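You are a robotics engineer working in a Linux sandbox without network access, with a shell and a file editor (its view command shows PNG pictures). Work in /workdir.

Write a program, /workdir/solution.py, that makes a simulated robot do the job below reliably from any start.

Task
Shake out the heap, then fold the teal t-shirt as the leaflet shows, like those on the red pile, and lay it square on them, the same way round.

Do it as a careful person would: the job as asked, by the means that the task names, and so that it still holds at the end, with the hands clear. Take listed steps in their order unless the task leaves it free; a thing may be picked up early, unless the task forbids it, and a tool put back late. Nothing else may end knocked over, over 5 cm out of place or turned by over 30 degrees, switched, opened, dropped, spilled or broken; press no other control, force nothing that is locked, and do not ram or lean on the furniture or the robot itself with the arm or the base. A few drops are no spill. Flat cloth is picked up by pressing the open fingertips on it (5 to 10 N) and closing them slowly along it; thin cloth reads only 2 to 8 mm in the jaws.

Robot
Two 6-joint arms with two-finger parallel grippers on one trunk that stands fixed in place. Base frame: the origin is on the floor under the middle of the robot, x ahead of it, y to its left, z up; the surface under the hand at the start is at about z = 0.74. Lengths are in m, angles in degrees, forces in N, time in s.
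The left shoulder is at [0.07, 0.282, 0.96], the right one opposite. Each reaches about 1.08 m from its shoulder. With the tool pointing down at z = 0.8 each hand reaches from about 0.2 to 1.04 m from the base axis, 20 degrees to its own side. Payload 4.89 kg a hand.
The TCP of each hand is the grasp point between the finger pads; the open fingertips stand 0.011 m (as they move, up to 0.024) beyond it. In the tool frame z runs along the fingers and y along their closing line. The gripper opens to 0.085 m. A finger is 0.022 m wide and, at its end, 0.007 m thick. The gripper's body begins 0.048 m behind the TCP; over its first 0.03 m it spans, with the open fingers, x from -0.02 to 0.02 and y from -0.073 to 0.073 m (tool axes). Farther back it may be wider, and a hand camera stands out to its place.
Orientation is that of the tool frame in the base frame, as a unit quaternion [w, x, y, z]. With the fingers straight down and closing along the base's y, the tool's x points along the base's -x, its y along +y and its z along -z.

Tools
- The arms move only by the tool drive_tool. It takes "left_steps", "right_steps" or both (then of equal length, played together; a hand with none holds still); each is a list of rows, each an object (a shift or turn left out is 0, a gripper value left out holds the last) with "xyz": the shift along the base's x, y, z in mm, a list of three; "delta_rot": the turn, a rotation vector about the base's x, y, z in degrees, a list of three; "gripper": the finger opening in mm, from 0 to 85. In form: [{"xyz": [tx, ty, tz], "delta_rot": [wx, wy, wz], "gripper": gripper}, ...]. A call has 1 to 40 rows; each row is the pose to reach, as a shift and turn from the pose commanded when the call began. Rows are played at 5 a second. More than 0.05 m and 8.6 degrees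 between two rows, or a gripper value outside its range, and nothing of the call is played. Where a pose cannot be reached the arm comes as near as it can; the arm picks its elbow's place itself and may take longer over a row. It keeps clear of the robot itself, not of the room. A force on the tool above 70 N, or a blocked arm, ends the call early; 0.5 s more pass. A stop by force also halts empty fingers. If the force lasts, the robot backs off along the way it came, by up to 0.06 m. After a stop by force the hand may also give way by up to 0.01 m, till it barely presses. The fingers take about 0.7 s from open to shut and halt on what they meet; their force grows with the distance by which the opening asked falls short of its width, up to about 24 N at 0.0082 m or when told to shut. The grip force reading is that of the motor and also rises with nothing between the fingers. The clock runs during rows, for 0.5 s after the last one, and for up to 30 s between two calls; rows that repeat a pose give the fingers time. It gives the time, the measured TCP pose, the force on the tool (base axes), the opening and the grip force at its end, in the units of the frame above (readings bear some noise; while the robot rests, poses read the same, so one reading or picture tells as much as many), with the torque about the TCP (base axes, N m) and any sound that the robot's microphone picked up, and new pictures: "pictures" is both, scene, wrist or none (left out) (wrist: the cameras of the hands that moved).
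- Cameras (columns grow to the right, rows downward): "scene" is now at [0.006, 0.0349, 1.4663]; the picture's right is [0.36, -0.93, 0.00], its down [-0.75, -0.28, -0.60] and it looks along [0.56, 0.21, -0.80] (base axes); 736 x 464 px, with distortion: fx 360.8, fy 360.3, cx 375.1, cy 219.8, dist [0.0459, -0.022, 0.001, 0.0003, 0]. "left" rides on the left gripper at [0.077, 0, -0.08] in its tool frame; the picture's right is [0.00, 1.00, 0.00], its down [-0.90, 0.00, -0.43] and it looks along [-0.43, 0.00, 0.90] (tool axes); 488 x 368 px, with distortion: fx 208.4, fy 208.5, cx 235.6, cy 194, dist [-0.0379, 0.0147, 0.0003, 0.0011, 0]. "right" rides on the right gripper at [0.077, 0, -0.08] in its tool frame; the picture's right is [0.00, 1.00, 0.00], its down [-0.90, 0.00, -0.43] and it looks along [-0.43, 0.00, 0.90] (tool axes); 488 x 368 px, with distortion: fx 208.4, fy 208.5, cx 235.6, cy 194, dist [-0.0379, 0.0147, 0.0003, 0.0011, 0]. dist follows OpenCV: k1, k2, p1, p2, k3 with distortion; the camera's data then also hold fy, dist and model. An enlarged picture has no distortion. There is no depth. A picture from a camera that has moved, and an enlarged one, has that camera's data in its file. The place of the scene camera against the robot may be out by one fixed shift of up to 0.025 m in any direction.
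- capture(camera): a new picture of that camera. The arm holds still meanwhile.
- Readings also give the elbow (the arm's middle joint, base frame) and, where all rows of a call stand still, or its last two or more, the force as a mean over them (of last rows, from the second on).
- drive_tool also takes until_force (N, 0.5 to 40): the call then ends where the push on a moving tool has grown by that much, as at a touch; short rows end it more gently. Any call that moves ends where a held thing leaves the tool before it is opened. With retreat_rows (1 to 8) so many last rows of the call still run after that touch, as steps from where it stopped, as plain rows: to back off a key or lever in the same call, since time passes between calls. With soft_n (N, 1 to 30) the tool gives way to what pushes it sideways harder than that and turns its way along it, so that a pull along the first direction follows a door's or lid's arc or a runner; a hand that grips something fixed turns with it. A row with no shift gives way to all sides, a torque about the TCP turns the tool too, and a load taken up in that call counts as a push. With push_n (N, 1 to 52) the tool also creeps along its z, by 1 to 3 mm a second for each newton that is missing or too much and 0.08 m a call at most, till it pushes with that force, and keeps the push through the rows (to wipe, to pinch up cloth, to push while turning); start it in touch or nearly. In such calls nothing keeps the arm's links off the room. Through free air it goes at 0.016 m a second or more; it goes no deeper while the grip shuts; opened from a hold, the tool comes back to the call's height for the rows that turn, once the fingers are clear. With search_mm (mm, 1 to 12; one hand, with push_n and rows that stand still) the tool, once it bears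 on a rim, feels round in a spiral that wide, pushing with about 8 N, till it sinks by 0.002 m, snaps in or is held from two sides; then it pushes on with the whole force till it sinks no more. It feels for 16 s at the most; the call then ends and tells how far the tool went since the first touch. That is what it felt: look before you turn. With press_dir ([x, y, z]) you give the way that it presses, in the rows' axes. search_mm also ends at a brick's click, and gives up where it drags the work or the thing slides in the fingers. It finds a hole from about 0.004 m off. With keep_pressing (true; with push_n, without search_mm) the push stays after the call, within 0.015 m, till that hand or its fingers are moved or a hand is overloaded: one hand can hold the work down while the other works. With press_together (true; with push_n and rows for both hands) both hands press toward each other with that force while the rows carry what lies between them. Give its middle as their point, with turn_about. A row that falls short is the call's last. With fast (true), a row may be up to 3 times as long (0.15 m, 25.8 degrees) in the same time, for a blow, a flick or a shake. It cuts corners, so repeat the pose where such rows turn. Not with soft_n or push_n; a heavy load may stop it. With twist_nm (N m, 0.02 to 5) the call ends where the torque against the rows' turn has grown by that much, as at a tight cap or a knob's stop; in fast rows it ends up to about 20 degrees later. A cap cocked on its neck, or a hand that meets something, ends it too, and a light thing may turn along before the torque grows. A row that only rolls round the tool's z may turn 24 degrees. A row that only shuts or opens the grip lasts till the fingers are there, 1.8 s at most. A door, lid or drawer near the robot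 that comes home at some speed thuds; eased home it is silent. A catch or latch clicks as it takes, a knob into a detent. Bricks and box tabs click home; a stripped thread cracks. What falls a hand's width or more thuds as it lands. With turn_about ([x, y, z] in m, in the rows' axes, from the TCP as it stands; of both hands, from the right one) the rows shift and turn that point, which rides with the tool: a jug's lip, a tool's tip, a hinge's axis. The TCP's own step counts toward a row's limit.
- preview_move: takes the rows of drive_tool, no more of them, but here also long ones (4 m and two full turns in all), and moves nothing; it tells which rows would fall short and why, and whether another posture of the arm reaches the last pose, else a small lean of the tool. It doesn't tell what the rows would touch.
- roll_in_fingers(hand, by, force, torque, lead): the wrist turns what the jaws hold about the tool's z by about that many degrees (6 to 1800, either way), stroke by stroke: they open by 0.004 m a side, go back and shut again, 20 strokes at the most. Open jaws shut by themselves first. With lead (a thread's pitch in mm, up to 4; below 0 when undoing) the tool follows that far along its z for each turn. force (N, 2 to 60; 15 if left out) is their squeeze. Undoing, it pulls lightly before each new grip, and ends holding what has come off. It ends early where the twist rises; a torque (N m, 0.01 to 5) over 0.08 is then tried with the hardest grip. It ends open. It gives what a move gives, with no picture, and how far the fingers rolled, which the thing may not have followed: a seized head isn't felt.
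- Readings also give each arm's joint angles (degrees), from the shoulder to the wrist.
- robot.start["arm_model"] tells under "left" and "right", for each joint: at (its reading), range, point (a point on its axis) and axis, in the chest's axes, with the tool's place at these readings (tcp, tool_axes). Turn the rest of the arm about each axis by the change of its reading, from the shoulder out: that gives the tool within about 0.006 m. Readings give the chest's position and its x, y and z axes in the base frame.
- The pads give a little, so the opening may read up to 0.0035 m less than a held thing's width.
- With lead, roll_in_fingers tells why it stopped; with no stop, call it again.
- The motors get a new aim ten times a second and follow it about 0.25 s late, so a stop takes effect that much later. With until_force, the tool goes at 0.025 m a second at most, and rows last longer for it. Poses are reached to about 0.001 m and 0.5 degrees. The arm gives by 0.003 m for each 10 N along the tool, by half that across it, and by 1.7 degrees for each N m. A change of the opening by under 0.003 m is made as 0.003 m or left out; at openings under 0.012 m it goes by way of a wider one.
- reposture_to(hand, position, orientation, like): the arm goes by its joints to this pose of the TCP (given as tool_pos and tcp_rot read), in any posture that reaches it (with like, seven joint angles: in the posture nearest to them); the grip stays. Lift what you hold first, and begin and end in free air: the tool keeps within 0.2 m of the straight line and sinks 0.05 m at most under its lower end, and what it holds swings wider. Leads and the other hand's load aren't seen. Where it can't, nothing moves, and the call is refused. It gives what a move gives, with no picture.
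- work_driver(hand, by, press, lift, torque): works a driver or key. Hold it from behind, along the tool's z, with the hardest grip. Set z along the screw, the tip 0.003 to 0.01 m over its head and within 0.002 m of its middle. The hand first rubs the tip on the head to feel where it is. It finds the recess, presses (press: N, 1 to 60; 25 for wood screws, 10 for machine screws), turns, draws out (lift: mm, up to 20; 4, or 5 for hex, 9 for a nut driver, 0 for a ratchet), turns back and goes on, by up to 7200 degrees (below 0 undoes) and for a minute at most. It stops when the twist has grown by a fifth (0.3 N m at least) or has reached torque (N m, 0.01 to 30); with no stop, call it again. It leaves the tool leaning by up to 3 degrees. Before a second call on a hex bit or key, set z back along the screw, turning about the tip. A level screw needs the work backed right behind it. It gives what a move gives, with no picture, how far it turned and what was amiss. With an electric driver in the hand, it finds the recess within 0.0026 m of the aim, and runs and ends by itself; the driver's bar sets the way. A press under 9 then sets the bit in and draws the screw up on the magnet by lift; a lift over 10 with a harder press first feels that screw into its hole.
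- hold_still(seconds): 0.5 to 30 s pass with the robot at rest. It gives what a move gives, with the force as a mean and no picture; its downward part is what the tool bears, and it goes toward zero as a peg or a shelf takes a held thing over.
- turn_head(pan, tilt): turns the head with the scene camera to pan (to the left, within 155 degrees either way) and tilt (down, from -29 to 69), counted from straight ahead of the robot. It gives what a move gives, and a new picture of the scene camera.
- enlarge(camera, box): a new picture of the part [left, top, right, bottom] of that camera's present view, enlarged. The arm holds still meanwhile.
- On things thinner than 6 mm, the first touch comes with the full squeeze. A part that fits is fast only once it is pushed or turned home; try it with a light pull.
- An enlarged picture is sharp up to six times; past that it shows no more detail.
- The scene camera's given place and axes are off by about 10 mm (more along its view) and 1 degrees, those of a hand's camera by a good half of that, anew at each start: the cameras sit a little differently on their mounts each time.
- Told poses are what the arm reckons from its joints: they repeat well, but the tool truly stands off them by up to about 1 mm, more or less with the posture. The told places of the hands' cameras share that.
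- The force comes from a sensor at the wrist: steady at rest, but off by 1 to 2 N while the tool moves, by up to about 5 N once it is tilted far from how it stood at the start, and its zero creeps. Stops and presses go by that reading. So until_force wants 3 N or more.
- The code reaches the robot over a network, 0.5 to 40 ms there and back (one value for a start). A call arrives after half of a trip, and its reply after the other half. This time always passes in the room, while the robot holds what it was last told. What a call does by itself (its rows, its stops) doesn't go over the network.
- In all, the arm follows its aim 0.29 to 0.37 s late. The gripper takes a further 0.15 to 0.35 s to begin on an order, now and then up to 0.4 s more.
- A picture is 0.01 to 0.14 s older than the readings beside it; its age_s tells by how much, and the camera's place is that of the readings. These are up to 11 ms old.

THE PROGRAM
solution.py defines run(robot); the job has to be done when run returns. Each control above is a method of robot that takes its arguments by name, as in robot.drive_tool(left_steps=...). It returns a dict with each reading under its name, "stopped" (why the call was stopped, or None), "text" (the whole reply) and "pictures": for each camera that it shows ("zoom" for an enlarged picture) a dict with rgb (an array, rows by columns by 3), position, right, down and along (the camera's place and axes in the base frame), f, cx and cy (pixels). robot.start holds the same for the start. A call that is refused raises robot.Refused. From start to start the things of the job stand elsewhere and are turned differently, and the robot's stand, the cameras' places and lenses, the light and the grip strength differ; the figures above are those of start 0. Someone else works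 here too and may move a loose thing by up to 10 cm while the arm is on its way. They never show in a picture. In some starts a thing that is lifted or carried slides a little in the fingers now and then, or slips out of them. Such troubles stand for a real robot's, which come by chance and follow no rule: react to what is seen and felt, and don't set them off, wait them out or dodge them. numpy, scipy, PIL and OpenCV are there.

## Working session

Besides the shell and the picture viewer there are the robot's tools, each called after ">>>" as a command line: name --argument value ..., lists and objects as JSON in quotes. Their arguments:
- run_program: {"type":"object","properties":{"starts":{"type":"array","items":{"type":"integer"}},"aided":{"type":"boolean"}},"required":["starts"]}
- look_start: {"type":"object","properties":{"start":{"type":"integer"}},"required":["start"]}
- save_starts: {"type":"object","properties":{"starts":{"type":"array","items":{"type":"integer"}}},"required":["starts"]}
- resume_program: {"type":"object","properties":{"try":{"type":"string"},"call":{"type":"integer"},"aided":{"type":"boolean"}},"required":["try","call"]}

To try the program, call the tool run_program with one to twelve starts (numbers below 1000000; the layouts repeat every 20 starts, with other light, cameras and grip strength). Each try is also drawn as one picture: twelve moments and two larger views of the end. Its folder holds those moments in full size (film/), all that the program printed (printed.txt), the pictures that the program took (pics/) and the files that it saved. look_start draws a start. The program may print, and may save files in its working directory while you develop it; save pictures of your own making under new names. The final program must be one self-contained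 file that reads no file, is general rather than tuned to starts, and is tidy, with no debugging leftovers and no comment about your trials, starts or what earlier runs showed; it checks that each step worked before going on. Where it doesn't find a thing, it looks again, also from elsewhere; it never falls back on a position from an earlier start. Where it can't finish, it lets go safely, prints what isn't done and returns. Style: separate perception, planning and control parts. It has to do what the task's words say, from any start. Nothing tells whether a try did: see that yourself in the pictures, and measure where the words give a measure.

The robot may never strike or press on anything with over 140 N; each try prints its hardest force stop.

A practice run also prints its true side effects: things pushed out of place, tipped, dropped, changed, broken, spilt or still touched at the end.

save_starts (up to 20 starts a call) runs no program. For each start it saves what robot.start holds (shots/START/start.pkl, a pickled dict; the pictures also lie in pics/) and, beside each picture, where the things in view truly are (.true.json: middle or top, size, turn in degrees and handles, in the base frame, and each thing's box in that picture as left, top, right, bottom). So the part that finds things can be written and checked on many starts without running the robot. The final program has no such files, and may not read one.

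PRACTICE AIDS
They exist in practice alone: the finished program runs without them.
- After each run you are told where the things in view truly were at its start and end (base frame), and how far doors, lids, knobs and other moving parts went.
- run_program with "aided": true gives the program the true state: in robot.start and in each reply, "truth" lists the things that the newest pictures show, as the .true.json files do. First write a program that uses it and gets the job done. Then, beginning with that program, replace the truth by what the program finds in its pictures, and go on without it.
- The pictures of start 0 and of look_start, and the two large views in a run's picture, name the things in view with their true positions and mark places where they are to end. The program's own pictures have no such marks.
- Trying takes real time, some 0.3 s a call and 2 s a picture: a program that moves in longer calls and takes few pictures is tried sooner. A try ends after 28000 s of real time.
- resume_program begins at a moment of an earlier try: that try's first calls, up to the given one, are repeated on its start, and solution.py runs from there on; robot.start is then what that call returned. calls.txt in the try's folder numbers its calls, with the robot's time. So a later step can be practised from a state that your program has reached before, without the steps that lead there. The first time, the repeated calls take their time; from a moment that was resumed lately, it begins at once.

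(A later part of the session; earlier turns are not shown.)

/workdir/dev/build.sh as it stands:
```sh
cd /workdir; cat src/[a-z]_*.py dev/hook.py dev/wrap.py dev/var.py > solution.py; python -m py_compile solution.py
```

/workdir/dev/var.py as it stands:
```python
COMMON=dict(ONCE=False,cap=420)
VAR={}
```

```bash
cd /workdir && cat src/e_control.py
```

```text
# ---------------------------------------------------------------- control: arms and cameras

class Arms:
    """Moves the two hands through poses given in the base frame."""

    def __init__(self, robot):
        self.robot = robot
        self.reading = robot.start
        self.obstacles = np.zeros((0, 3))  # points that the wrists keep clear of

    def pose(self, hand):
        w, x, y, z = self.reading[hand + "_tcp_rot"]
        rot = Rotation.from_quat([x, y, z, w])
        return Pose(np.array(self.reading[hand + "_tool_pos"]) + rot.apply([0, 0, TIP]), rot)

    def holds(self, hand, least=0.0006):
        return least < self.reading[hand + "_opening"] < 0.018

    def check_hold(self, hands, when):
        if not all(self.holds(hand) for hand in hands):
            raise Spoiled(f"the shirt was not in the fingers {when}")

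    def _steps(self, tracks):
        steps = {}
        for hand, track in tracks.items():
            now, rows = self.pose(hand), []
            for pose in track:
                rows.append({"xyz": ((pose.tcp - now.tcp) * 1000).tolist(),
                             "delta_rot": (pose.rot * now.rot.inv()).as_rotvec(degrees=True).tolist()})
                if pose.grip is not None:
                    rows[-1]["gripper"] = float(pose.grip)
            steps[hand + "_steps"] = rows
        return steps

    def play(self, tracks, **options):
        """Plays one pose a row; False if the robot stopped early."""
        for first in range(0, len(next(iter(tracks.values()))), 40):
            part = {hand: track[first:first + 40] for hand, track in tracks.items()}
            try:
                self.reading = self.robot.drive_tool(**self._steps(part), **options)
            except self.robot.Refused as refusal:
                raise Spoiled(f"a move was refused: {refusal}") from refusal
            if self.reading["stopped"]:
                return False
        return True

    def tracks(self, ways, stride, twist):
        """Rows that lead the hands together through their waypoints in even steps."""
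        now = {hand: self.pose(hand) for hand in ways}
        tracks = {hand: [] for hand in ways}
        for goals in zip(*ways.values()):
            goals = dict(zip(ways, goals))
            turns = {hand: (goals[hand].rot * now[hand].rot.inv()).as_rotvec() for hand in ways}
            count = max(1, *(math.ceil(max(np.linalg.norm(goals[hand].tcp - now[hand].tcp) / stride,
                                           math.degrees(np.linalg.norm(turns[hand])) / twist) - 1e-6)
                             for hand in ways))
            for hand, goal in goals.items():
                for share in np.arange(1, count + 1) / count:
                    tracks[hand].append(Pose(now[hand].tip + share * (goal.tip - now[hand].tip),
                                             Rotation.from_rotvec(share * turns[hand]) * now[hand].rot, goal.grip))
            now = goals
        return tracks

    def reachable(self, ways):
        return {hand: [within_reach(hand, pose, self.obstacles) for pose in (way if isinstance(way, list) else [way])]
                for hand, way in ways.items()}

    def could_follow(self, ways):
        """Asks the robot, without moving, whether the hands can go through these waypoints."""
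        reply = self.robot.preview_move(**self._steps(self.tracks(self.reachable(ways), 0.08, 20.0)))
        return not any(f"{hand} hand would fall short" in reply for hand in ways)

    def attempt(self, ways, speed):
        """Goes through waypoints at about `speed` m/s; True if the last ones were reached."""
        ways = self.reachable(ways)
        fast = speed > 0.225
        tracks = self.tracks(ways, speed / 5, 20.0 if fast else 8.0)
        return self.play(tracks, fast=fast) and all(self.is_at(hand, way[-1]) for hand, way in ways.items())

    def move(self, ways, speed):
        if not self.attempt(ways, speed):
            raise Spoiled("a hand did not get where it had to go")

    def is_at(self, hand, goal):
        now = self.pose(hand)
        return np.linalg.norm(now.tip - goal.tip) < 0.015 and (now.rot * goal.rot.inv()).magnitude() < 0.15

    def rise(self, hands, height, speed=0.3):
        self.attempt({hand: self.pose(hand).moved(height * UP) for hand in hands}, speed)

    def rest(self, hands=HANDS, poses=REST):
        """Both hands at once; if they block each other, the one that has crossed over goes first."""
        away = [hand for hand in hands if not self.is_at(hand, poses[hand])]
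        if not away or self.attempt({hand: way_to_rest(hand, self.pose(hand), poses[hand]) for hand in away}, 0.65):
            return
        order = sorted(hands, key=lambda hand: SIDE[hand] * self.pose(hand).tip[1])
        for hand in order[1:]:
            self.attempt({hand: ASIDE[hand]}, 0.4)
        for hand in order:
            self.attempt({hand: poses[hand]}, 0.4)

    def set_grip(self, hands, opening):
        self.play({hand: [replace(self.pose(hand), grip=opening)] for hand in hands})

    def pinch(self, widths, force=7.5):
        """Presses the open fingertips on the cloth and shuts them along it."""
        self.play({hand: [replace(self.pose(hand), grip=grip) for grip in (width, width, 0)]
                   for hand, width in widths.items()}, push_n=force, press_dir=[0, 0, -1])

    def tauten(self, widest, step, slack):
        """Draws the hands apart until the cloth between them pulls, then eases off; gives their distance."""
        gap = self.pose("left").tip - self.pose("right").tip
        apart = at_height(unit(gap[:2]), 0)
        shifts = np.arange(step, max(2 * step, (widest - np.linalg.norm(gap)) / 2), step)
        self.play({hand: [self.pose(hand).moved(side * shift * apart) for shift in shifts]
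                   for hand, side in SIDE.items()}, until_force=3)
        self.play({hand: [self.pose(hand).moved(-side * slack * apart)] for hand, side in SIDE.items()})
        return np.linalg.norm(self.pose("left").tip - self.pose("right").tip)

    def shake(self, hands, swing):
        self.play({hand: [within_reach(hand, self.pose(hand).moved(share * np.array(swing)), self.obstacles)
                          for share in (1, -0.7, 1, -0.7, 0, 0)] for hand in hands}, fast=True)
        self.check_hold(hands, "after shaking")


class Eyes:
    """The head camera, calibrated on the robot's own fingertips, and the hand cameras."""

    def __init__(self, robot):
        self.robot = robot
        self.error = np.zeros(6)
        self.wide = None

    def aim(self, pan):
        self.wide = self.robot.turn_head(pan=pan, tilt=50)["pictures"]["scene"]

    def whole(self):
        return View(self.robot.capture(camera="scene")["pictures"]["scene"], self.error)

    def around(self, points):
        box = View(self.wide, self.error).box_around(points)
        return View(self.robot.enlarge(camera="scene", box=box)["pictures"]["zoom"], self.error)

    def from_hand(self, hand):
        return View(self.robot.capture(camera=hand)["pictures"][hand])

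    def calibrate(self, arms):
        sightings, self.error = [], np.zeros(6)
        for spots in 2 * SHOW_FINGERS:
            if len(sightings) >= 5:
                break
            arms.attempt({hand: showing_pose(hand, np.array(spot), self.wide["position"])
                          for hand, spot in zip(HANDS, spots)}, 0.6)
            arms.set_grip(HANDS, 0)
            for hand in HANDS:
                pose = arms.pose(hand)
                view = self.around(pose.tip + 0.07 * np.vstack([np.eye(3), -np.eye(3)]))
                found = find_fingertip(view, pose)
                if found:
                    sightings.append((view.picture, pose, *found))
        if len(sightings) < 3:
            raise Trouble("the head camera does not see the fingertips")
        self.error = fit_mount_error(sightings)
```

```bash
cd /workdir && cat src/f_job.py
```

```text
# ---------------------------------------------------------------- control: the job

MOST_STEPS = 70
MOST_LAYS = 6  # in a row, before the shirt is shaken out from the beginning
MOST_TURNS = 4  # times that it is laid on the pile
MOST_SMOOTHINGS = 4
HEAD_PANS = (3, 28, -22)
FLAT_MISFIT = 0.018
PACKET_LEAST, PACKET_MOST = (0.21, 0.168), (0.262, 0.203)  # its length and width before it is turned over
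ROLLED_SHARE, CREASED_SHARE = 0.017, 0.03  # creases that call for another stroke, and for folding anew
RELEASE_OPENING = 22


class Job:
    """Looks at the shirt before each step, and does what its shape then calls for."""

    def __init__(self, robot):
        self.arms, self.eyes = Arms(robot), Eyes(robot)
        self.scene = None
        self.view = None
        self.pile = None      # the pile's rectangle as the hand camera measured it
        self.folds = 0        # folds begun since the shirt lay flat
        self.heading = 0.0    # where its collar points
        self.slack = 0.0      # how loosely it lay before the first fold
        self.lays = []        # by which holds it was laid since it was last a heap or folded
        self.strokes = []     # strokes over the folded-up hem that are still allowed
        self.turns = 0        # times that it was laid on the pile
        self.failures = 0     # spoiled steps in a row
        self.tried = []       # spots that were pinched since the shirt was last lifted
        self.done = False

    def do(self):
        self.survey()
        for _ in range(MOST_STEPS):
            try:
                self.step()
                self.failures, self.tried = 0, []
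            except Spoiled:
                self.failures += 1
                self.let_go()
            if self.done:
                return
        raise Trouble("too many steps went wrong")

    def step(self):
        outline = self.look(PACKET_TOP if self.folds == 3 else FLAT_TOP)
        shape = self.recognise(outline)
        if shape is None or self.failures >= 3:
            self.shake_out(outline)
        elif self.folds < 2:
            self.fold_side(shape)
        elif self.folds == 2:
            self.fold_hem(shape)
        elif self.strokes and crease_share(self.view, shape) > ROLLED_SHARE:
            self.stroke_hem(Frame(shape.frame.world([-shape.length / 2, 0]), shape.frame.angle))
        elif not is_placed(shape, self.scene):
            self.swing_round(shape)
        elif not self.pile:
            self.measure_pile()
        else:
            self.turn_onto_pile(shape)

    def recognise(self, outline):
        """The shirt's neat shape after the last fold or, if that did not come off, before it; else None."""
        for self.folds in sorted({self.folds, max(self.folds - 1, 0), 0}, reverse=True):
            shape = self.as_packet(outline) if self.folds == 3 else self.as_flat(outline)
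            if shape:
                self.heading = shape.frame.angle
                return shape
        return None

    def as_flat(self, outline):
        right = right_side(self.heading)
        shirt = fit_pattern(outline, [right, -right][:self.folds], [self.heading] if self.folds else (0, 180))
        if self.folds:
            return shirt if shirt.misfit < FLAT_MISFIT + 0.004 else None
        flat = shirt.misfit < FLAT_MISFIT and right_side(shirt.frame.angle) not in shirt.tucked
        return shirt if flat and abs(wrap(shirt.frame.angle, 0, 180)) < 20 and print_share(self.view) < 0.005 else None

    def as_packet(self, outline):
        packet = fit_box(outline, self.heading)
        size = np.array([packet.length, packet.width])
        square = (size > PACKET_LEAST).all() and (size < PACKET_MOST).all() and packet.beyond(outline) < 0.015
        return packet if square and (self.strokes or crease_share(self.view, packet) < CREASED_SHARE) else None

    # ---- looking

    def survey(self):
        """Finds the table, the leaflet, the pile and the shirt, from other head poses if need be."""
        for pan in HEAD_PANS:
            self.eyes.aim(pan)
            self.eyes.calibrate(self.arms)
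            for poses in (REST, ASIDE):
                self.arms.rest(poses=poses)
                view = self.eyes.whole()
                table = find_table(view)
                scene = Scene(table, find_leaflet(view, table), find_pile(view, table))
                if scene.pile is not None and find_shirt(view, scene, TABLE_Z) is not None:
                    self.scene, self.pile = scene, None
                    return
        raise Trouble("the teal shirt or the red pile is nowhere in sight")

    def look(self, height=FLAT_TOP, hands=HANDS):
        """The shirt's outline as it lies now, seen with the given hands out of the way."""
        self.arms.rest(hands)
        view = self.eyes.whole()
        if len(hands) == 2:
            self.update_scene(view)
        rough = find_shirt(view, self.scene, TABLE_Z + height)
        if rough is not None:
            self.view = self.eyes.around([over(xy + margin, 0) for xy in rough[::5] for margin in (-0.04, 0.04)])
            outline = find_shirt(self.view, self.scene, TABLE_Z + height)
            return rough if outline is None else outline
        self.let_go()
        self.survey()
        raise Spoiled("the shirt was out of sight")

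    def update_scene(self, view):
        table, pile = self.scene.table, find_pile(view, self.scene.table)
        if pile is None or area_of(pile) < 0.03:
            pile = self.scene.pile
        if spatial.distance.directed_hausdorff(pile, self.scene.pile)[0] > 0.008:
            self.pile = None
        self.scene = Scene(table, find_leaflet(view, table), pile)
        self.arms.obstacles = self.scene.obstacles

    def measure(self, spot, mask, height):
        """Outlines of a colour's patch near a spot, from the right hand's camera turned both ways."""
        outlines = []
        for yaw in (-80, 100):
            pose = viewing_pose(spot, yaw)
            self.arms.move({"right": [replace(pose, rot=attitude(10)), pose] if yaw > 0 else pose}, 0.6)
            self.view = self.eyes.from_hand("right")
            found = [o for o in blobs(self.view, mask(self.view), TABLE_Z + height, 0.015)
                     if np.linalg.norm(o.mean(0) - spot) < 0.16]
            if not found:
                raise Spoiled("the hand camera did not see the top of the pile")
            outlines.append(found[0])
        return outlines

    def measure_pile(self):
        outlines = self.measure(middle_of(self.scene.pile), red_mask, PILE_HEIGHT - 0.01)
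        self.pile = Box(mean_frame([fit_box(o, collar_heading(o)).frame for o in outlines]), *PACKET_SIZE)

    # ---- taking and leaving

    def pinch(self, grasps, height):
        """Gives the hands whose pinch came up empty."""
        self.arms.move({hand: grasp.pose(HOVER) for hand, grasp in grasps.items()}, 0.5)
        self.arms.move({hand: grasp.pose(height) for hand, grasp in grasps.items()}, 0.15)
        self.arms.pinch({hand: grasp.width * 1000 for hand, grasp in grasps.items()})
        return [hand for hand in grasps if not self.arms.holds(hand)]

    def take(self, grasps):
        """Pinches crumpled cloth; where the fingers come up empty, once more, wider and farther in."""
        self.tried += [grasp.spot for grasp in grasps.values()]
        empty = self.pinch(grasps, 0.005)
        if empty:
            self.arms.rise(empty, HOVER)
            self.pinch({hand: replace(grasps[hand], width=0.05, rim=grasps[hand].rim + 0.012) for hand in empty}, 0.002)
        self.arms.check_hold(grasps, "after a pinch")

    def take_by_top(self, hand, spot):
        """Comes down on a heap until it bears, and grips what is under the fingers."""
        self.arms.move({hand: Pose(over(spot, 0.16), attitude(), 50)}, 0.5)
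        self.arms.move({hand: Pose(over(spot, 0.07), attitude(), 50)}, 0.2)
        self.arms.play({hand: [Pose(over(spot, height), attitude()) for height in (0.035, 0.0)]}, until_force=3)
        self.arms.set_grip([hand], 0)
        self.arms.check_hold([hand], "after a grip on the heap")

    def leave(self, hands):
        self.arms.set_grip(hands, 45)
        self.arms.rise(hands, 0.1)

    def let_go(self):
        """Sets down whatever the hands hold on the free part of the table, and clears away."""
        holding = [hand for hand in HANDS if self.arms.holds(hand)]
        tips = np.array([self.arms.pose(hand).tip for hand in holding])
        if holding and self.scene and tips[:, 2].max() > TABLE_Z + 0.05:
            self.arms.rest([hand for hand in HANDS if hand not in holding], ASIDE)
            shift = at_height([self.scene.table.near + 0.25, spread_line(self.scene)] - tips.mean(0)[:2], 0)
            self.arms.attempt({hand: self.arms.pose(hand).moved(shift + max(0, 0.98 - tip[2]) * UP)
                               for hand, tip in zip(holding, tips)}, 0.2)
            self.arms.attempt({hand: replace(self.arms.pose(hand), tip=over(self.arms.pose(hand).tip, 0.08))
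                               for hand in holding}, 0.2)
        low = [hand for hand in HANDS if self.arms.pose(hand).tip[2] < 0.95]
        self.arms.set_grip(HANDS, 45)
        if low:
            self.arms.rise(low, 0.1, 0.2)
            self.arms.rest(low)
        self.arms.rest()

    # ---- shaking out

    def shake_out(self, outline):
        """One round of shaking and laying, by the best hold that the shirt offers.

        Hung by its sleeves, the shirt frees its hem; hung by its hem, it can be laid flat on its front.
        """
        self.folds = 0
        hem, corner = find_hem(outline), find_hem_corner(self.view, outline)
        spread = area_of(outline) > 0.055 and len(self.lays) < MOST_LAYS
        if spread and self.lays[-1:] == ["hem"] and (grasps := sleeve_ends(outline, self.heading, self.scene, self.tried)):
            self.lay_by_corners(grasps)
        elif hem and abs(wrap(hem.angle, 0, 180)) < 50 and self.are_free(grasps := hem_grasps(hem, HEM_HOLD)):
            self.lay_by_hem(grasps)
        elif spread and corner and (grasps := hem_corners(outline, corner, self.scene, self.tried)):
            self.lay_by_hem(grasps)
        elif spread and (grasps := two_corners(outline, self.scene, self.tried)):
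            self.lay_by_corners(grasps)
        else:
            self.lays = []
            self.find_two_ends(outline)
            self.lay_by_corners()

    def are_free(self, grasps):
        return all(grasp.is_free(hand, self.scene, self.tried) for hand, grasp in grasps.items())

    def trail(self, hand):
        """Lifts what the hand holds, shakes it, and lays it down drawn out."""
        top, *down = trail_way(self.scene)
        start = self.arms.pose(hand).tip
        self.arms.move({hand: [Pose(over(0.7 * start + 0.3 * top.tip, 0.33), attitude()), top]}, 0.35)
        self.arms.shake([hand], (0, 0, -0.055))
        self.arms.move({hand: down}, 0.3)
        self.arms.check_hold([hand], "at the end of a trail")
        self.tried = []

    def take_far_end(self, hand, outline, point):
        grasp = far_end(hand, outline, point, self.scene, self.tried)
        if not grasp:
            raise Spoiled("no end of the shirt was in reach")
        self.take({hand: grasp})

    def find_two_ends(self, outline):
        """What trails farthest behind a held point is a corner: gets one such into each hand."""
        centre = outline.mean(0)
        hand = "left" if centre[1] > -0.1 else "right"
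        if hand == "right":
            self.arms.rest(["left"], ASIDE)
        self.take_by_top(hand, centre)
        self.trail(hand)
        held = self.arms.pose(hand).tip
        self.leave([hand])
        self.arms.rest([hand])
        self.take_far_end("left", self.look(), held)
        self.trail("left")
        self.take_far_end("right", self.look(hands=["right"]), self.arms.pose("left").tip)

    def hang(self, x, depth, widest, yaw):
        """Raises the shirt between both hands, draws it taut and shakes it; gives the hands' distance."""
        span = np.linalg.norm(self.arms.pose("left").tip - self.arms.pose("right").tip) - 0.02
        self.arms.rise(HANDS, 0.08, 0.22)
        self.arms.move(curtain(x, spread_line(self.scene), depth + 0.07, min(span, widest - 0.05), yaw), 0.3)
        span = self.arms.tauten(widest, 0.005, 0.008)
        self.arms.shake(HANDS, (0.04, 0, 0.04))
        return span

    def lay_by_corners(self, grasps=None):
        """Hangs the shirt by two points, which the hands may hold already, and lays it down toward the robot."""
        if grasps:
            self.take(grasps)
        depth, end = 0.34, max(self.scene.table.near + 0.07, 0.35)
        span = self.hang(end + 0.6 * depth, depth, SHIRT_DIAGONAL, 0)
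        self.arms.move(together(lay_steps(end + depth + DRAG, end, spread_line(self.scene), depth, span, 0)), 0.3)
        self.leave(HANDS)
        self.lays.append("corners")

    def lay_by_hem(self, grasps):
        """Hangs the shirt by its hem, sees which way it faces, and lays it on its front."""
        x, y = near_end(self.scene) + 0.22, spread_line(self.scene)
        self.take(grasps)
        span = self.hang(x, HEM_DEPTH, 2 * HEM_HOLD + 0.02, 90)
        self.view = self.eyes.around([over((x, y + aside), height) for aside in (-0.27, 0.27) for height in (0.04, 0.52)])
        onward = -1 if print_share(self.view) > 0.008 else 1
        for ways in hem_lay_ways(x, onward, span, self.scene):
            self.arms.move(ways, 0.3)
        self.arms.check_hold(HANDS, "when it was laid down")
        self.arms.set_grip(HANDS, RELEASE_OPENING)
        self.arms.move({hand: release_way(self.arms.pose(hand), np.array([onward, 0])) for hand in HANDS}, 0.15)
        self.heading = azimuth([-onward, 0])
        self.lays.append("hem")
        hem = Frame(np.array([hem_line(self.scene, onward) + 0.02 * onward, y]), self.heading)
        self.stroke(hem_stroke_ways(hem, HEM_HOLD - 0.01, LAY_STROKE))

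    def stroke(self, ways):
        self.arms.move({hand: way[0] for hand, way in ways.items()}, 0.4)
        self.arms.move(ways, 0.12)

    # ---- folding

    def fold(self, flaps, height, least):
        """Pinches again where the jaws read less than `least`, which means that layers are missing."""
        thin = list(flaps)
        for again in (False, True):
            if again:
                self.arms.set_grip(thin, 30)
            self.pinch({hand: flaps[hand].grasp for hand in thin}, height)
            thin = [hand for hand in thin if not self.arms.holds(hand, least)]
            if not thin:
                break
        self.arms.check_hold(flaps, "after a pinch")
        self.folds, self.lays = self.folds + 1, []
        self.arms.move({hand: flap.way() for hand, flap in flaps.items()}, 0.17)
        self.arms.check_hold(flaps, "at the end of a fold")
        self.arms.set_grip(flaps, RELEASE_OPENING)
        self.arms.move({hand: release_way(self.arms.pose(hand), heading(flap.line.angle))
                        for hand, flap in flaps.items()}, 0.12)

    def fold_side(self, shirt):
        """Folds in the side on the robot's right first; the other once both hands can reach it."""
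        right = right_side(shirt.frame.angle)
        if self.folds and (shift := folding_shift(shirt, self.scene)) is not None:
            self.draw_right(shirt, right, shift)
            return
        if not self.folds:
            self.slack = slack_in(shirt)
        side = -right if self.folds else right
        flaps = side_flaps(shirt, side, side_fold_line(shirt, side, self.folds, self.slack))
        self.fold(flaps, 0.005, 0.001)
        hand, sleeve = next(iter(flaps.items()))
        self.arms.move({hand: sleeve.stroke(CUFF_STROKE)}, 0.12)

    def draw_right(self, shirt, side, shift):
        """Presses on the folded right side with both hands and draws the shirt toward it."""
        spots = sorted((shirt.frame.world([u, 0.055 * side]) for u in (0.11, 0.33)), key=lambda xy: xy[0])
        poses = {hand: Pose(over(spot, 0.006), attitude(), 25) for hand, spot in zip(HANDS, spots)}
        self.arms.move({hand: pose.moved(HOVER * UP, 25) for hand, pose in poses.items()}, 0.5)
        self.arms.move(poses, 0.15)
        self.arms.play({hand: [self.arms.pose(hand).moved(at_height(share * shift, 0)) for share in np.linspace(0, 1, 10)]
                        for hand in HANDS}, push_n=4)
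        self.arms.rise(HANDS, HOVER)

    def fold_hem(self, strip):
        self.strokes = list(HEM_STROKES)
        self.fold(hem_flaps(strip), 0.007, 0.0029)
        self.stroke_hem(hem_fold_line(strip))

    def stroke_hem(self, fold_line):
        hem = Frame(fold_line.world([HEM_FLAP, 0]), fold_line.angle + 180)
        self.stroke(hem_stroke_ways(hem, HEM_APART, self.strokes.pop(0)))

    # ---- turning over

    def swing_round(self, packet):
        """Presses the open fingers on the packet and turns it on the table till both hands can scoop it."""
        goal = turning_place(self.scene)
        way = swing_way(packet.frame, goal)
        self.arms.move({"right": way[0].moved(HOVER * UP, 85)}, 0.5)
        self.arms.move({"right": way[0]}, 0.15)
        self.heading, self.strokes = goal.angle, []
        self.arms.play({"right": way}, push_n=4)
        self.arms.rise(["right"], HOVER)

    def scoop_up(self, packet):
        scoops = {hand: Scoop(packet, hand) for hand in HANDS}
        self.arms.move({hand: scoop.approach() for hand, scoop in scoops.items()}, 0.5)
        self.arms.move({hand: scoop.pose(-0.015, 0.006) for hand, scoop in scoops.items()}, 0.15)
        self.arms.play({hand: [scoop.pose(-0.015, -0.006)] for hand, scoop in scoops.items()}, until_force=3)
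        touch = np.mean([self.arms.pose(hand).tip[2] - scoop.pose(0, 0).tip[2] for hand, scoop in scoops.items()])
        height = np.clip(touch + 0.0007, -0.001, 0.002)
        self.arms.play({hand: scoop.way_in(height) for hand, scoop in scoops.items()})
        self.arms.set_grip(HANDS, 0)
        self.arms.check_hold(HANDS, "after scooping")
        half = self.arms.tauten(packet.width - 0.02, 0.0015, 0.003) / 2
        frame = scoops["left"].frame
        return frame, Hold(half, -np.mean([frame.local(self.arms.pose(hand).tip)[0] for hand in HANDS]))

    def check_hanging(self, hold):
        """A layer that the fingers have missed unfolds and hangs down."""
        tips = [self.arms.pose(hand).tip for hand in HANDS]
        view = self.eyes.around([tip + [0, aside, rise] for tip in tips for aside in (-0.1, 0.1) for rise in (0.1, -0.3)])
        if hanging_depth(view, *tips) > hold.depth + 0.045:
            raise Spoiled("the shirt came unfolded")

    def choose_lay(self, hold):
        """The best carry and lay that keep the hands clear of the robot's own shoulder."""
        for ahead, toward in LAY_CHOICES:
            carry, lay = hold.carry_and_lay(self.pile.frame, ahead - BODY_MARGIN, toward)
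            if self.arms.could_follow({hand: carry[hand] + lay[hand] for hand in HANDS}):
                return hold.carry_and_lay(self.pile.frame, ahead, toward)
        raise Trouble("the hands cannot get over the pile")

    def turn_onto_pile(self, packet):
        frame, hold = self.scoop_up(packet)
        self.folds = 0
        self.arms.move(hold.lift(frame), 0.2)
        self.check_hanging(hold)
        carry, lay = self.choose_lay(hold)
        self.arms.move(carry, 0.22)
        self.arms.check_hold(HANDS, "over the pile")
        self.arms.move(lay, 0.13)
        self.slip_out()
        self.inspect(self.smooth())

    def slip_out(self):
        """Draws the loosened fingers out sideways."""
        self.arms.set_grip(HANDS, RELEASE_OPENING)
        outward = {hand: heading(self.pile.frame.angle + side * (90 - LAY_SKEW)) for hand, side in SIDE.items()}
        ways = {hand: [self.arms.pose(hand).moved(at_height(reach * way, rise))
                       for reach, rise in ((0.05, 0.004), (0.06, 0.06))] for hand, way in outward.items()}
        if not self.arms.attempt(ways, 0.06):
            self.arms.move(ways, 0.06)

    def smooth(self):
        """Spreads the gathered front until the collar lies open in the middle; gives the shirt's last outlines."""
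        points = 0.7 * COLLAR_POINTS
        for _ in range(MOST_SMOOTHINGS):
            ways = smoothing_ways(self.pile, points)
            self.arms.move({hand: [way[0].moved(0.04 * UP, 0), way[0]] for hand, way in ways.items()}, 0.4)
            self.arms.move(ways, 0.1)
            self.arms.rest()
            outlines = self.measure(self.pile.frame.origin, teal_mask, PILE_HEIGHT + 0.016)
            self.arms.rest()
            points = np.mean([collar_points(outline, self.pile.frame) for outline in outlines], 0)
            if points[0] - points[1] > 0.083 and abs(points.mean()) < 0.008:
                break
        return outlines

    def inspect(self, outlines):
        """A shirt with a flaw is shaken out and folded anew; the last time, it is left as it lies."""
        self.turns += 1
        found = " and ".join(flaws(self.view, outlines, self.pile))
        if found:
            raise (Spoiled if self.turns < MOST_TURNS else Trouble)(found)
        self.done = True


def run(robot):
    job = Job(robot)
    try:
        job.do()
    except Trouble as trouble:
        job.let_go()
        print(f"Not done: the shirt does not lie neatly folded on the pile, since {trouble}.")
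```

```bash
cd /workdir && cat dev/hook.py dev/wrap.py; cat dev/t14.py; cat dev/flow.py
```

```text
# ---- development only: logging
import time as _time, builtins as _b
_LOG=open('log.txt','w'); _T0=_time.time()
def log(*a):
    np.set_printoptions(precision=3,suppress=True,linewidth=200)
    _b.print(*a,file=_LOG,flush=True)
class Spy:
    def __init__(s,r): s._r=r; s.start=r.start; s.Refused=r.Refused; s.truth=r.start.get('truth'); s.n=0; s.t=0; s.cap=1e9
    def __getattr__(s,name):
        f=getattr(s._r,name)
        def call(**kw):
            if s.t>s.cap: raise TimeUp()
            r=f(**kw); s.n+=1; s.t=r.get('time_s',s.t)
            if r.get('truth'): s.truth=r['truth']
            if 'left_tool_pos' in r:
                extra=[x[:230] for x in r['text'].split('\n') if not x.startswith(('left_','right_','chest','head','time_s','left joints','right joints'))]
                log(f"  #{s.n} {name[:5]} t={r['time_s']} r={_time.time()-_T0:.0f}",*[f"{h[0]}{np.round(r[h+'_tool_pos'],3).tolist()} F{r[h+'_ft_force']} o{r[h+'_opening']*1000:.1f} g{r[h+'_grip_force']}" for h in HANDS if h+'_steps' in kw],*(['>>']+extra if extra else []))
            elif name=='preview_move': log(f'  #{s.n} preview',r['text'][:400].replace('\n',' | '))
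            else:
                t=s.teal() if r.get('truth') else None
                log(f'  #{s.n} {name}',*([ 'TRUE',t['own_corners'],t['neck'],'top',t['top_z'],'open',t['lies_open'],'box',t['corners']] if t else []))
            return r
        return call
    def teal(s):
        for t in s.truth or []:
            if t['name'].startswith('teal'): return t
PILES=[(.479,-.232,30),(.461,-.497,-13),(.378,-.339,11),(.354,-.37,-4),(.452,-.239,31),(.46,-.363,3),(.396,-.538,6),(.479,-.402,-23),(.363,-.369,-1),(.43,-.471,-27),(.364,-.341,-5),(.41,-.237,-18),(.448,-.404,-1),(.389,-.342,20),(.538,-.348,17),(.411,-.362,-9),(.453,-.395,25),(.56,-.374,30),(.365,-.373,-16),(.401,-.394,-4)]
def layout(robot):
    reds=[t['centre'] for t in robot.start.get('truth') or [] if 'red' in t['name'] and t['centre'][2]>0.76]
    return int(np.argmin(np.linalg.norm(np.array(PILES)[:,:2]-reds[0][:2],axis=1))) if reds else -1
_NS=[0]
def snap(tag,view,centre=None,half=0.3,z=0.745,marks=(),lines=()):
    _NS[0]+=1
    if centre is None: im=view.rgb[...,::-1].copy()
    else:
        res=2*half/480; X,Y=np.meshgrid(centre[0]+half-np.arange(480)*res,centre[1]+half-np.arange(480)*res,indexing='ij')
        uv=view.project(np.stack([X,Y,np.full_like(X,z)],-1)).astype(np.float32)
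        im=cv2.remap(view.rgb,uv[...,0],uv[...,1],cv2.INTER_CUBIC)[...,::-1].copy()
        px=lambda p:np.round((np.array(centre[:2])+half-np.asarray(p)[...,:2])[...,::-1]/res).astype(np.int32)
        for m in marks: cv2.circle(im,tuple(int(v) for v in px(m)),3,(0,0,255),1)
        for l in lines: cv2.polylines(im,[px(l)],True,(255,0,255),1)
    cv2.imwrite(f's{_NS[0]:02d}_{tag}.jpg',im,[cv2.IMWRITE_JPEG_QUALITY,93])

# ---- development only: tracing
class TimeUp(BaseException): pass
def _trace(cls,name,before=None,after=None):
    f=getattr(cls,name)
    def g(self,*a,**k):
        log('>',name,*[x for x in a if isinstance(x,(int,float,str))])
        if before: before(self,*a,**k)
        try: r=f(self,*a,**k)
        except Trouble as e: log('!!',name,e); raise
        if after: after(self,r,*a,**k)
        return r
    setattr(cls,name,g)
_STAGE=['heap']
def _stage(n): return lambda *a,**k:_STAGE.__setitem__(0,n)
def _looked(s,o,*a,**k):
    small=_STAGE[0] in('packet','twist'); snap(_STAGE[0],s.view,middle_of(o),0.16 if small else 0.33,0.75 if small else 0.743); log('  area %.3f'%area_of(o),middle_of(o),'print %.3f'%print_share(s.view))
_trace(Job,'look',after=_looked)
_trace(Job,'survey',after=lambda s,r:log('  cal',s.eyes.error*1000,s.scene.table,'pile left',s.scene.pile[:,1].max(),'leaflet left',s.scene.leaflet[:,1].max(initial=-1),'ridge',s.scene.leaflet_face[11]))
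for n,t in(('find_two_ends','trail'),('lay_by_corners','spread'),('lay_by_hem','flat'),('fold_side','side'),('draw_right','slid'),('fold_hem','packet'),('stroke_hem','packet'),('swing_round','twist'),('let_go','heap')): _trace(Job,n,before=_stage(t))
_trace(Job,'step')
_hc=hem_corners
def hem_corners(*a):
    r=_hc(*a)
    if r: log('> HEMC')
    return r
_se=sleeve_ends
def sleeve_ends(*a):
    r=_se(*a)
    if r: log('> SLEEVES')
    return r
_fp=fit_pattern
def fit_pattern(o,f,a):
    r=_fp(o,f,a); log('  fit',f,'misfit %.4f tucked %s'%(r.misfit,r.tucked),r.frame.origin,round(r.frame.angle,1)); return r
_trace(Job,'as_packet',after=lambda s,b,o:log('  ',fit_box(o,s.heading),'beyond %.3f'%fit_box(o,s.heading).beyond(o),'crease %.3f'%crease_share(s.view,fit_box(o,s.heading)),bool(b)))
_trace(Job,'hang',after=lambda s,r,x,depth,*a:(log('  span',r),snap('curtain',s.eyes.around([over((x,spread_line(s.scene)+d),h) for d in(-.3,.3) for h in(0,depth+.12)]))))
_trace(Job,'scoop_up',after=lambda s,r,b:(log('  ',r),snap('held',s.eyes.around([over(c,0.02) for c in replace(b,length=.3,width=.34).corners()]))))
_trace(Job,'measure',after=lambda s,r,spot,mask,h:(snap('end' if mask is teal_mask else 'pile',s.view,spot,0.16,TABLE_Z+h),log('  ',[fit_box(o,collar_heading(o) if mask is red_mask else s.pile.frame.angle) for o in r],print_share(s.view)),mask is teal_mask and log('  POINTS',[collar_points(o,s.pile.frame) for o in r],'EXT',(np.mean([[s.pile.frame.local(o).min(0),s.pile.frame.local(o).max(0)] for o in r],0).T.ravel()*1000).round())))
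def _pile_view(s,tag,h=0.06):
    v=s.eyes.around([over(c,z) for c in replace(s.pile,length=.27,width=.24).corners() for z in(0.03,h)]); snap(tag,v); t=s.arms.robot.teal()
    if t: log('  ONPILE',tag,'box',(s.pile.frame.local(np.array(t['corners']))*1000).round().tolist(),'neck',(s.pile.frame.local(np.array(t['neck']))*1000).round(),'hem',(s.pile.frame.local(np.array(t['own_corners'][:2]))*1000).round().tolist(),'top',t['top_z'])
_trace(Job,'slip_out',before=lambda s:_pile_view(s,'laid'),after=lambda s,r:_pile_view(s,'slipped'))
_trace(Job,'inspect',before=lambda s,p:(_pile_view(s,'endhead'),log('  PILE',s.pile)))
def _hanging(s):
    c=np.mean([s.arms.pose(h).tip for h in HANDS],0); v=s.eyes.around([c+(0,d,z) for d in(-.2,.2) for z in(.1,-.3)]); snap('hanging',v)
    import pickle; pickle.dump((v.picture,s.eyes.error,[s.arms.pose(h).tip for h in HANDS]),open(f'hang{_NS[0]}.pkl','wb'))
def _peek(s,tag):
    c=np.mean([s.arms.pose(h).tip for h in HANDS],0); snap(tag,s.eyes.around([over(c[:2]+d,z) for d in((-.22,-.15),(-.22,.15),(.08,.15),(.08,-.15)) for z in(0,.05)]))
_rw=release_way; _fold=Job.fold
def _fold2(s,flaps,*a):
    _fold(s,flaps,*a)
    if s.folds==3 and globals().get('PEEK'): _peek(s,'released')
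Job.fold=_fold2
_trace(Job,'check_hanging',before=lambda s,h:_hanging(s))
_trace(Job,'choose_lay',after=lambda s,r,h:log('  LAY u %.3f toward %.0f'%(s.pile.frame.local(r[1]['left'][0].tip)[0]+LAY_END,wrap(azimuth(-r[1]['left'][0].rot.apply([0,0,1]))-s.pile.frame.angle))))
_tp=Job.turn_onto_pile
def _once(s,p):
    try: _tp(s,p)
    except Spoiled as e:
        log('!! turn',e)
        if ONCE: raise TimeUp()
        raise
Job.turn_onto_pile=_once
_run=run
def run(robot):
    robot=Spy(robot); k=layout(robot); V=dict(COMMON,**VAR.get(k,{})); log(k,V); robot.cap=V.pop('cap',1e9); globals().update(V)
    try: _run(robot)
    except TimeUp: log('TIME UP')
    except Exception:
        import traceback; log(traceback.format_exc())
    log('END')
import sys,glob,re,ast,json,cv2,numpy as np
sys.path.insert(0,'dev'); from montage import montage; from vis import load
exec(''.join(open(f).read() for f in sorted(glob.glob('src/[a-d]_*.py'))))
np.set_printoptions(precision=0,suppress=True,linewidth=200)
ims=[];lab=[]
for run in sys.argv[1].split(','):
  for d in sorted(glob.glob(f'runs/{run}_*')):
    L=open(d+'/log.txt').read().split('\n'); caps=[]
    for i,l in enumerate(L):
        if l.startswith('> measure'): caps+=[len(caps)+1,len(caps)+2]
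        m=re.match(r'  PILE Box\(frame=Frame\(origin=array\(\[(.*?)\]\), angle=(?:np.float64\()?([-\d.e]+)',l)
        if not m: continue
        pile=Box(Frame(np.array([float(x) for x in m[1].split(',')]),float(m[2])),*PACKET_SIZE)
        views=[View(load(sorted(glob.glob(d+'/pics/*_right.png'))[c])) for c in caps[-2:]]
        os_=[[o for o in blobs(v,teal_mask(v),TABLE_Z+PILE_HEIGHT+.016,.015) if np.linalg.norm(o.mean(0)-pile.frame.origin)<.16][0] for v in views]
        bs=[fit_box(o,pile.frame.angle) for o in os_]
        c=pile.frame.local(np.mean([b.corners() for b in bs],0))-pile.frame.local(pile.corners())
        bare=[sum(map(area_of,blobs(v,red_mask(v),TABLE_Z+PILE_HEIGHT,0.0)))*1e4 for v in views]
        pts=np.mean([collar_points(o,pile.frame) for o in os_],0)*1000
        fill=np.mean([area_of(o)/b.length/b.width for o,b in zip(os_,bs)])
        tr=[x for x in L[:i] if 'ONPILE endhead' in x]; top=tr[-1].split()[-1] if tr else ''
        s=d[14:]; rej=any('!! inspect' in x for x in L[i:i+3])
        print(s.ljust(4),'off %2.0f'%(np.abs(c).max()*1000),'size %.0fx%.0f'%(np.mean([b.length for b in bs])*1000,np.mean([b.width for b in bs])*1000),'ang %5.1f'%np.mean([wrap(b.frame.angle-pile.frame.angle) for b in bs]),'beyond',np.array([b.beyond(o) for o,b in zip(os_,bs)])*1000,'bare',np.array(bare),'collar mid %.0f span %.0f'%(pts.mean(),pts[0]-pts[1]),'fill %.2f'%fill,'print %.3f'%print_share(views[1]),'top',top,'REJ' if rej else '')
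        uv=np.stack(np.meshgrid(np.linspace(.15,-.15,300),np.linspace(.15,-.15,300),indexing='ij'),-1); px=views[1].project(np.dstack([pile.frame.world(uv),np.full((300,300),.798)])).astype(np.float32)
        im=cv2.remap(views[1].rgb,px[...,0],px[...,1],cv2.INTER_CUBIC)[...,::-1].copy(); cv2.rectangle(im,(150-92,150-111),(150+92,150+111),(0,255,255),1); ims.append(im); lab.append(s+(' REJ' if rej else ''))
cv2.imwrite('v/a.png',montage(ims,6,300,lab))
import sys,re
run=sys.argv[1]
for s in sys.argv[2].split(','):
    t=0; out=[]
    for l in open(f'runs/{run}_start{s}/log.txt'):
        l=l.rstrip('\n'); m=re.search(r' t=([\d.]+) ',l)
        if m: t=float(m[1])
        if l.startswith('> ') and l[2:].split()[0] in('HEMC','SLEEVES','find_two_ends','lay_by_corners','lay_by_hem','fold_side','draw_right','fold_hem','stroke_hem','swing_round','scoop_up','inspect','let_go'): out.append('%s@%d'%({'find_two_ends':'ENDS','lay_by_corners':'corn','lay_by_hem':'HEM'}.get(l[2:].split()[0],l[2:].split()[0]),t))
        if l.startswith('> lay_by_hem hem corners'): out[-1]=out[-1].replace('HEM','HEMC')
        m=re.search(r'fit (\[.*?\]) misfit (\S+) tucked (\[.*?\])',l)
        if m and float(m[2])<0.04: out.append('(%s %.0f%s)'%(m[1].replace(' ',''),float(m[2])*1000,'' if m[3]=='[]' else ' T'+m[3].replace(' ','')))
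        if l.startswith('!! step'): out.append('<<'+l[8:60]+'>>')
        if 'leant' in l: out.append('LEANT')
        if l.startswith('  Box(') or l.startswith('   Box('): out.append('(pk %.3fx%.3f %s)'%(*[float(x) for x in re.findall(r'(?:length|width)=np.float64\(([^)]*)\)',l)],l[l.index('beyond'):]))
        if 'Traceback' in l: out.append('CRASH')
    print(s,' '.join(out),'end@%d'%t); print()
```

```bash
cd /workdir && sh dev/build.sh
```

```text
(no output)
```

>>> run_program --starts '[140,142,144,147,149,151,155,158,160,162,164,171]' --aided true

```text
start 140: the program ran to its end; ended at 255 s after 158 calls; force stops 0; side effects: none; picture: runs/021_start140/film.png
truly, at the start (base frame, m): teal t-shirt middle [0.455, 0.301, 0.772], its own corners (two of the hem, then the upper outer ends) [[0.534, 0.305, 0.741], [0.462, 0.296, 0.741], [0.406, 0.399, 0.741], [0.51, 0.224, 0.741]], the middle of its top edge [0.371, 0.323, 0.745], 20% lying open; t-shirt leaflet middle [0.818, -0.356, 0.873], turned -94.0 degrees; folded red t-shirt middle [0.479, -0.232, 0.771], turned -60.0 degrees; folded red t-shirt middle [0.485, -0.228, 0.75], turned -63.0 degrees
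truly, at the end (base frame, m): teal t-shirt middle [0.467, -0.242, 0.795], its own corners (two of the hem, then the upper outer ends) [[0.537, -0.192, 0.79], [0.553, -0.22, 0.799], [0.455, -0.19, 0.795], [0.514, -0.221, 0.801]], the middle of its top edge [0.564, -0.176, 0.784], 26% lying open

start 142: the program ran to its end; ended at 281 s after 171 calls; force stops 0; side effects: none; picture: runs/021_start142/film.png
truly, at the start (base frame, m): teal t-shirt middle [0.411, 0.269, 0.772], its own corners (two of the hem, then the upper outer ends) [[0.332, 0.265, 0.741], [0.404, 0.274, 0.741], [0.46, 0.171, 0.741], [0.356, 0.346, 0.741]], the middle of its top edge [0.495, 0.247, 0.745], 20% lying open; t-shirt leaflet middle [0.726, -0.397, 0.873], turned -93.0 degrees; folded red t-shirt middle [0.378, -0.339, 0.771], turned -79.0 degrees; folded red t-shirt middle [0.389, -0.327, 0.75], turned -82.0 degrees
truly, at the end (base frame, m): teal t-shirt middle [0.367, -0.342, 0.796], its own corners (two of the hem, then the upper outer ends) [[0.445, -0.3, 0.797], [0.455, -0.384, 0.789], [0.38, -0.303, 0.794], [0.384, -0.4, 0.798]], the middle of its top edge [0.476, -0.323, 0.783], 27% lying open; t-shirt leaflet middle [0.726, -0.397, 0.873], turned -93.0 degrees

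start 144: the program ran to its end; ended at 301 s after 178 calls; force stops 0; side effects: none; picture: runs/021_start144/film.png
truly, at the start (base frame, m): teal t-shirt middle [0.461, 0.319, 0.772], its own corners (two of the hem, then the upper outer ends) [[0.382, 0.315, 0.741], [0.454, 0.324, 0.741], [0.51, 0.221, 0.741], [0.406, 0.396, 0.741]], the middle of its top edge [0.545, 0.297, 0.745], 20% lying open; folded red t-shirt middle [0.452, -0.239, 0.771], turned -59.0 degrees; folded red t-shirt middle [0.457, -0.234, 0.75], turned -62.0 degrees; t-shirt leaflet middle [0.812, -0.312, 0.873], turned -87.0 degrees
truly, at the end (base frame, m): teal t-shirt middle [0.444, -0.247, 0.794], its own corners (two of the hem, then the upper outer ends) [[0.496, -0.183, 0.788], [0.534, -0.24, 0.788], [0.442, -0.188, 0.797], [0.513, -0.293, 0.791]], the middle of its top edge [0.546, -0.184, 0.783], 28% lying open

start 147: the program ran to its end; ended at 420 s after 251 calls; force stops 0; side effects: shirt is still touched; picture: runs/021_start147/film.png
truly, at the start (base frame, m): teal t-shirt middle [0.505, 0.151, 0.772], its own corners (two of the hem, then the upper outer ends) [[0.584, 0.156, 0.741], [0.512, 0.147, 0.741], [0.456, 0.249, 0.741], [0.56, 0.074, 0.741]], the middle of its top edge [0.421, 0.173, 0.745], 20% lying open; t-shirt leaflet middle [0.761, -0.515, 0.873], turned -93.0 degrees; folded red t-shirt middle [0.479, -0.402, 0.771], turned -113.0 degrees; folded red t-shirt middle [0.488, -0.397, 0.75], turned -116.0 degrees
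truly, at the end (base frame, m): teal t-shirt middle [0.533, 0.077, 0.745], its own corners (two of the hem, then the upper outer ends) [[0.315, -0.006, 0.754], [0.312, 0.178, 0.741], [0.627, 0.269, 0.745], [0.639, 0.093, 0.756]], the middle of its top edge [0.735, 0.061, 0.743], 74% lying open

start 149: the program ran to its end; ended at 270 s after 158 calls; force stops 0; side effects: none; picture: runs/021_start149/film.png
truly, at the start (base frame, m): teal t-shirt middle [0.455, 0.201, 0.772], its own corners (two of the hem, then the upper outer ends) [[0.534, 0.205, 0.741], [0.462, 0.196, 0.741], [0.406, 0.299, 0.741], [0.51, 0.124, 0.741]], the middle of its top edge [0.371, 0.223, 0.745], 20% lying open; t-shirt leaflet middle [0.756, -0.419, 0.873], turned -74.0 degrees; folded red t-shirt middle [0.43, -0.471, 0.771], turned -117.0 degrees; folded red t-shirt middle [0.439, -0.467, 0.75], turned -120.0 degrees
truly, at the end (base frame, m): teal t-shirt middle [0.415, -0.46, 0.795], its own corners (two of the hem, then the upper outer ends) [[0.49, -0.484, 0.791], [0.441, -0.553, 0.785], [0.443, -0.437, 0.795], [0.408, -0.513, 0.795]], the middle of its top edge [0.504, -0.517, 0.784], 28% lying open

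start 151: the program ran to its end; ended at 407 s after 233 calls; force stops 0; side effects: none; picture: runs/021_start151/film.png
truly, at the start (base frame, m): teal t-shirt middle [0.411, 0.319, 0.772], its own corners (two of the hem, then the upper outer ends) [[0.332, 0.315, 0.741], [0.404, 0.324, 0.741], [0.46, 0.221, 0.741], [0.356, 0.396, 0.741]], the middle of its top edge [0.495, 0.297, 0.745], 20% lying open; t-shirt leaflet middle [0.731, -0.302, 0.873], turned -81.0 degrees; folded red t-shirt middle [0.409, -0.237, 0.771], turned -108.0 degrees; folded red t-shirt middle [0.419, -0.235, 0.75], turned -110.0 degrees
truly, at the end (base frame, m): teal t-shirt middle [0.397, -0.232, 0.795], its own corners (two of the hem, then the upper outer ends) [[0.47, -0.229, 0.79], [0.471, -0.276, 0.79], [0.434, -0.188, 0.796], [0.414, -0.299, 0.791]], the middle of its top edge [0.485, -0.263, 0.783], 28% lying open

start 155: the program ran to its end; ended at 253 s after 155 calls; force stops 0; side effects: none; picture: runs/021_start155/film.png
truly, at the start (base frame, m): teal t-shirt middle [0.405, 0.301, 0.772], its own corners (two of the hem, then the upper outer ends) [[0.484, 0.305, 0.741], [0.412, 0.296, 0.741], [0.356, 0.399, 0.741], [0.46, 0.224, 0.741]], the middle of its top edge [0.321, 0.323, 0.745], 20% lying open; t-shirt leaflet middle [0.749, -0.272, 0.873], turned -88.0 degrees; folded red t-shirt middle [0.411, -0.362, 0.771], turned -99.0 degrees; folded red t-shirt middle [0.421, -0.365, 0.75], turned -102.0 degrees
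truly, at the end (base frame, m): teal t-shirt middle [0.399, -0.356, 0.795], its own corners (two of the hem, then the upper outer ends) [[0.482, -0.348, 0.793], [0.466, -0.424, 0.786], [0.431, -0.315, 0.795], [0.424, -0.443, 0.79]], the middle of its top edge [0.476, -0.365, 0.784], 27% lying open; t-shirt leaflet middle [0.755, -0.272, 0.873], turned -90.0 degrees

start 158: the program ran to its end; ended at 288 s after 170 calls; force stops 0; side effects: none; picture: runs/021_start158/film.png
truly, at the start (base frame, m): teal t-shirt middle [0.405, 0.251, 0.772], its own corners (two of the hem, then the upper outer ends) [[0.484, 0.255, 0.741], [0.412, 0.246, 0.741], [0.356, 0.349, 0.741], [0.46, 0.174, 0.741]], the middle of its top edge [0.321, 0.273, 0.745], 20% lying open; t-shirt leaflet middle [0.783, -0.376, 0.873], turned -89.0 degrees; folded red t-shirt middle [0.365, -0.373, 0.771], turned -106.0 degrees; folded red t-shirt middle [0.374, -0.372, 0.75], turned -109.0 degrees
truly, at the end (base frame, m): teal t-shirt middle [0.353, -0.375, 0.795], its own corners (two of the hem, then the upper outer ends) [[0.435, -0.371, 0.789], [0.416, -0.428, 0.791], [0.367, -0.348, 0.793], [0.358, -0.445, 0.791]], the middle of its top edge [0.464, -0.398, 0.784], 27% lying open

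start 160: the program ran to its end; ended at 252 s after 158 calls; force stops 0; side effects: none; picture: runs/021_start160/film.png
truly, at the start (base frame, m): teal t-shirt middle [0.455, 0.301, 0.772], its own corners (two of the hem, then the upper outer ends) [[0.534, 0.305, 0.741], [0.462, 0.296, 0.741], [0.406, 0.399, 0.741], [0.51, 0.224, 0.741]], the middle of its top edge [0.371, 0.323, 0.745], 20% lying open; folded red t-shirt middle [0.479, -0.232, 0.771], turned -60.0 degrees; folded red t-shirt middle [0.485, -0.228, 0.75], turned -63.0 degrees; t-shirt leaflet middle [0.818, -0.356, 0.873], turned -94.0 degrees
truly, at the end (base frame, m): teal t-shirt middle [0.47, -0.243, 0.794], its own corners (two of the hem, then the upper outer ends) [[0.51, -0.163, 0.793], [0.568, -0.233, 0.787], [0.467, -0.187, 0.798], [0.533, -0.285, 0.794]], the middle of its top edge [0.546, -0.215, 0.783], 27% lying open

start 162: the program ran to its end; ended at 420 s after 243 calls; force stops 0; side effects: none; picture: runs/021_start162/film.png
truly, at the start (base frame, m): teal t-shirt middle [0.411, 0.269, 0.772], its own corners (two of the hem, then the upper outer ends) [[0.332, 0.265, 0.741], [0.404, 0.274, 0.741], [0.46, 0.171, 0.741], [0.356, 0.346, 0.741]], the middle of its top edge [0.495, 0.247, 0.745], 20% lying open; t-shirt leaflet middle [0.726, -0.397, 0.873], turned -93.0 degrees; folded red t-shirt middle [0.378, -0.339, 0.771], turned -79.0 degrees; folded red t-shirt middle [0.388, -0.327, 0.75], turned -82.0 degrees
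truly, at the end (base frame, m): teal t-shirt middle [0.422, 0.051, 0.746], its own corners (two of the hem, then the upper outer ends) [[0.598, -0.125, 0.742], [0.621, 0.196, 0.748], [0.348, 0.279, 0.755], [0.349, -0.181, 0.744]], the middle of its top edge [0.439, 0.059, 0.746], 69% lying open; folded red t-shirt middle [0.388, -0.327, 0.75], turned -82.0 degrees; folded red t-shirt middle [0.378, -0.339, 0.771], turned -79.0 degrees; t-shirt leaflet middle [0.726, -0.397, 0.873], turned -93.0 degrees

start 164: the program ran to its end; ended at 277 s after 166 calls; force stops 0; side effects: none; picture: runs/021_start164/film.png
truly, at the start (base frame, m): teal t-shirt middle [0.461, 0.319, 0.772], its own corners (two of the hem, then the upper outer ends) [[0.382, 0.315, 0.741], [0.454, 0.324, 0.741], [0.51, 0.221, 0.741], [0.406, 0.396, 0.741]], the middle of its top edge [0.545, 0.297, 0.745], 20% lying open; folded red t-shirt middle [0.452, -0.239, 0.771], turned -59.0 degrees; folded red t-shirt middle [0.457, -0.234, 0.75], turned -62.0 degrees; t-shirt leaflet middle [0.813, -0.311, 0.873], turned -87.0 degrees
truly, at the end (base frame, m): teal t-shirt middle [0.444, -0.245, 0.795], its own corners (two of the hem, then the upper outer ends) [[0.49, -0.16, 0.788], [0.531, -0.232, 0.795], [0.444, -0.189, 0.797], [0.494, -0.275, 0.793]], the middle of its top edge [0.539, -0.187, 0.783], 29% lying open

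start 171: the program ran to its end; ended at 423 s after 254 calls; force stops 0; side effects: shirt is still touched; picture: runs/021_start171/film.png
truly, at the start (base frame, m): teal t-shirt middle [0.411, 0.319, 0.772], its own corners (two of the hem, then the upper outer ends) [[0.332, 0.315, 0.741], [0.404, 0.324, 0.741], [0.46, 0.221, 0.741], [0.356, 0.396, 0.741]], the middle of its top edge [0.495, 0.297, 0.745], 20% lying open; folded red t-shirt middle [0.409, -0.237, 0.771], turned -108.0 degrees; folded red t-shirt middle [0.419, -0.235, 0.75], turned -110.0 degrees; t-shirt leaflet middle [0.731, -0.302, 0.873], turned -81.0 degrees
truly, at the end (base frame, m): teal t-shirt middle [0.526, 0.167, 0.748], its own corners (two of the hem, then the upper outer ends) [[0.681, 0.33, 0.757], [0.682, 0.044, 0.762], [0.413, -0.017, 0.745], [0.414, 0.347, 0.742]], the middle of its top edge [0.334, 0.16, 0.742], 79% lying open; t-shirt leaflet middle [0.731, -0.302, 0.873], turned -81.0 degrees; folded red t-shirt middle [0.419, -0.235, 0.75], turned -110.0 degrees; folded red t-shirt middle [0.409, -0.237, 0.771], turned -108.0 degrees
```

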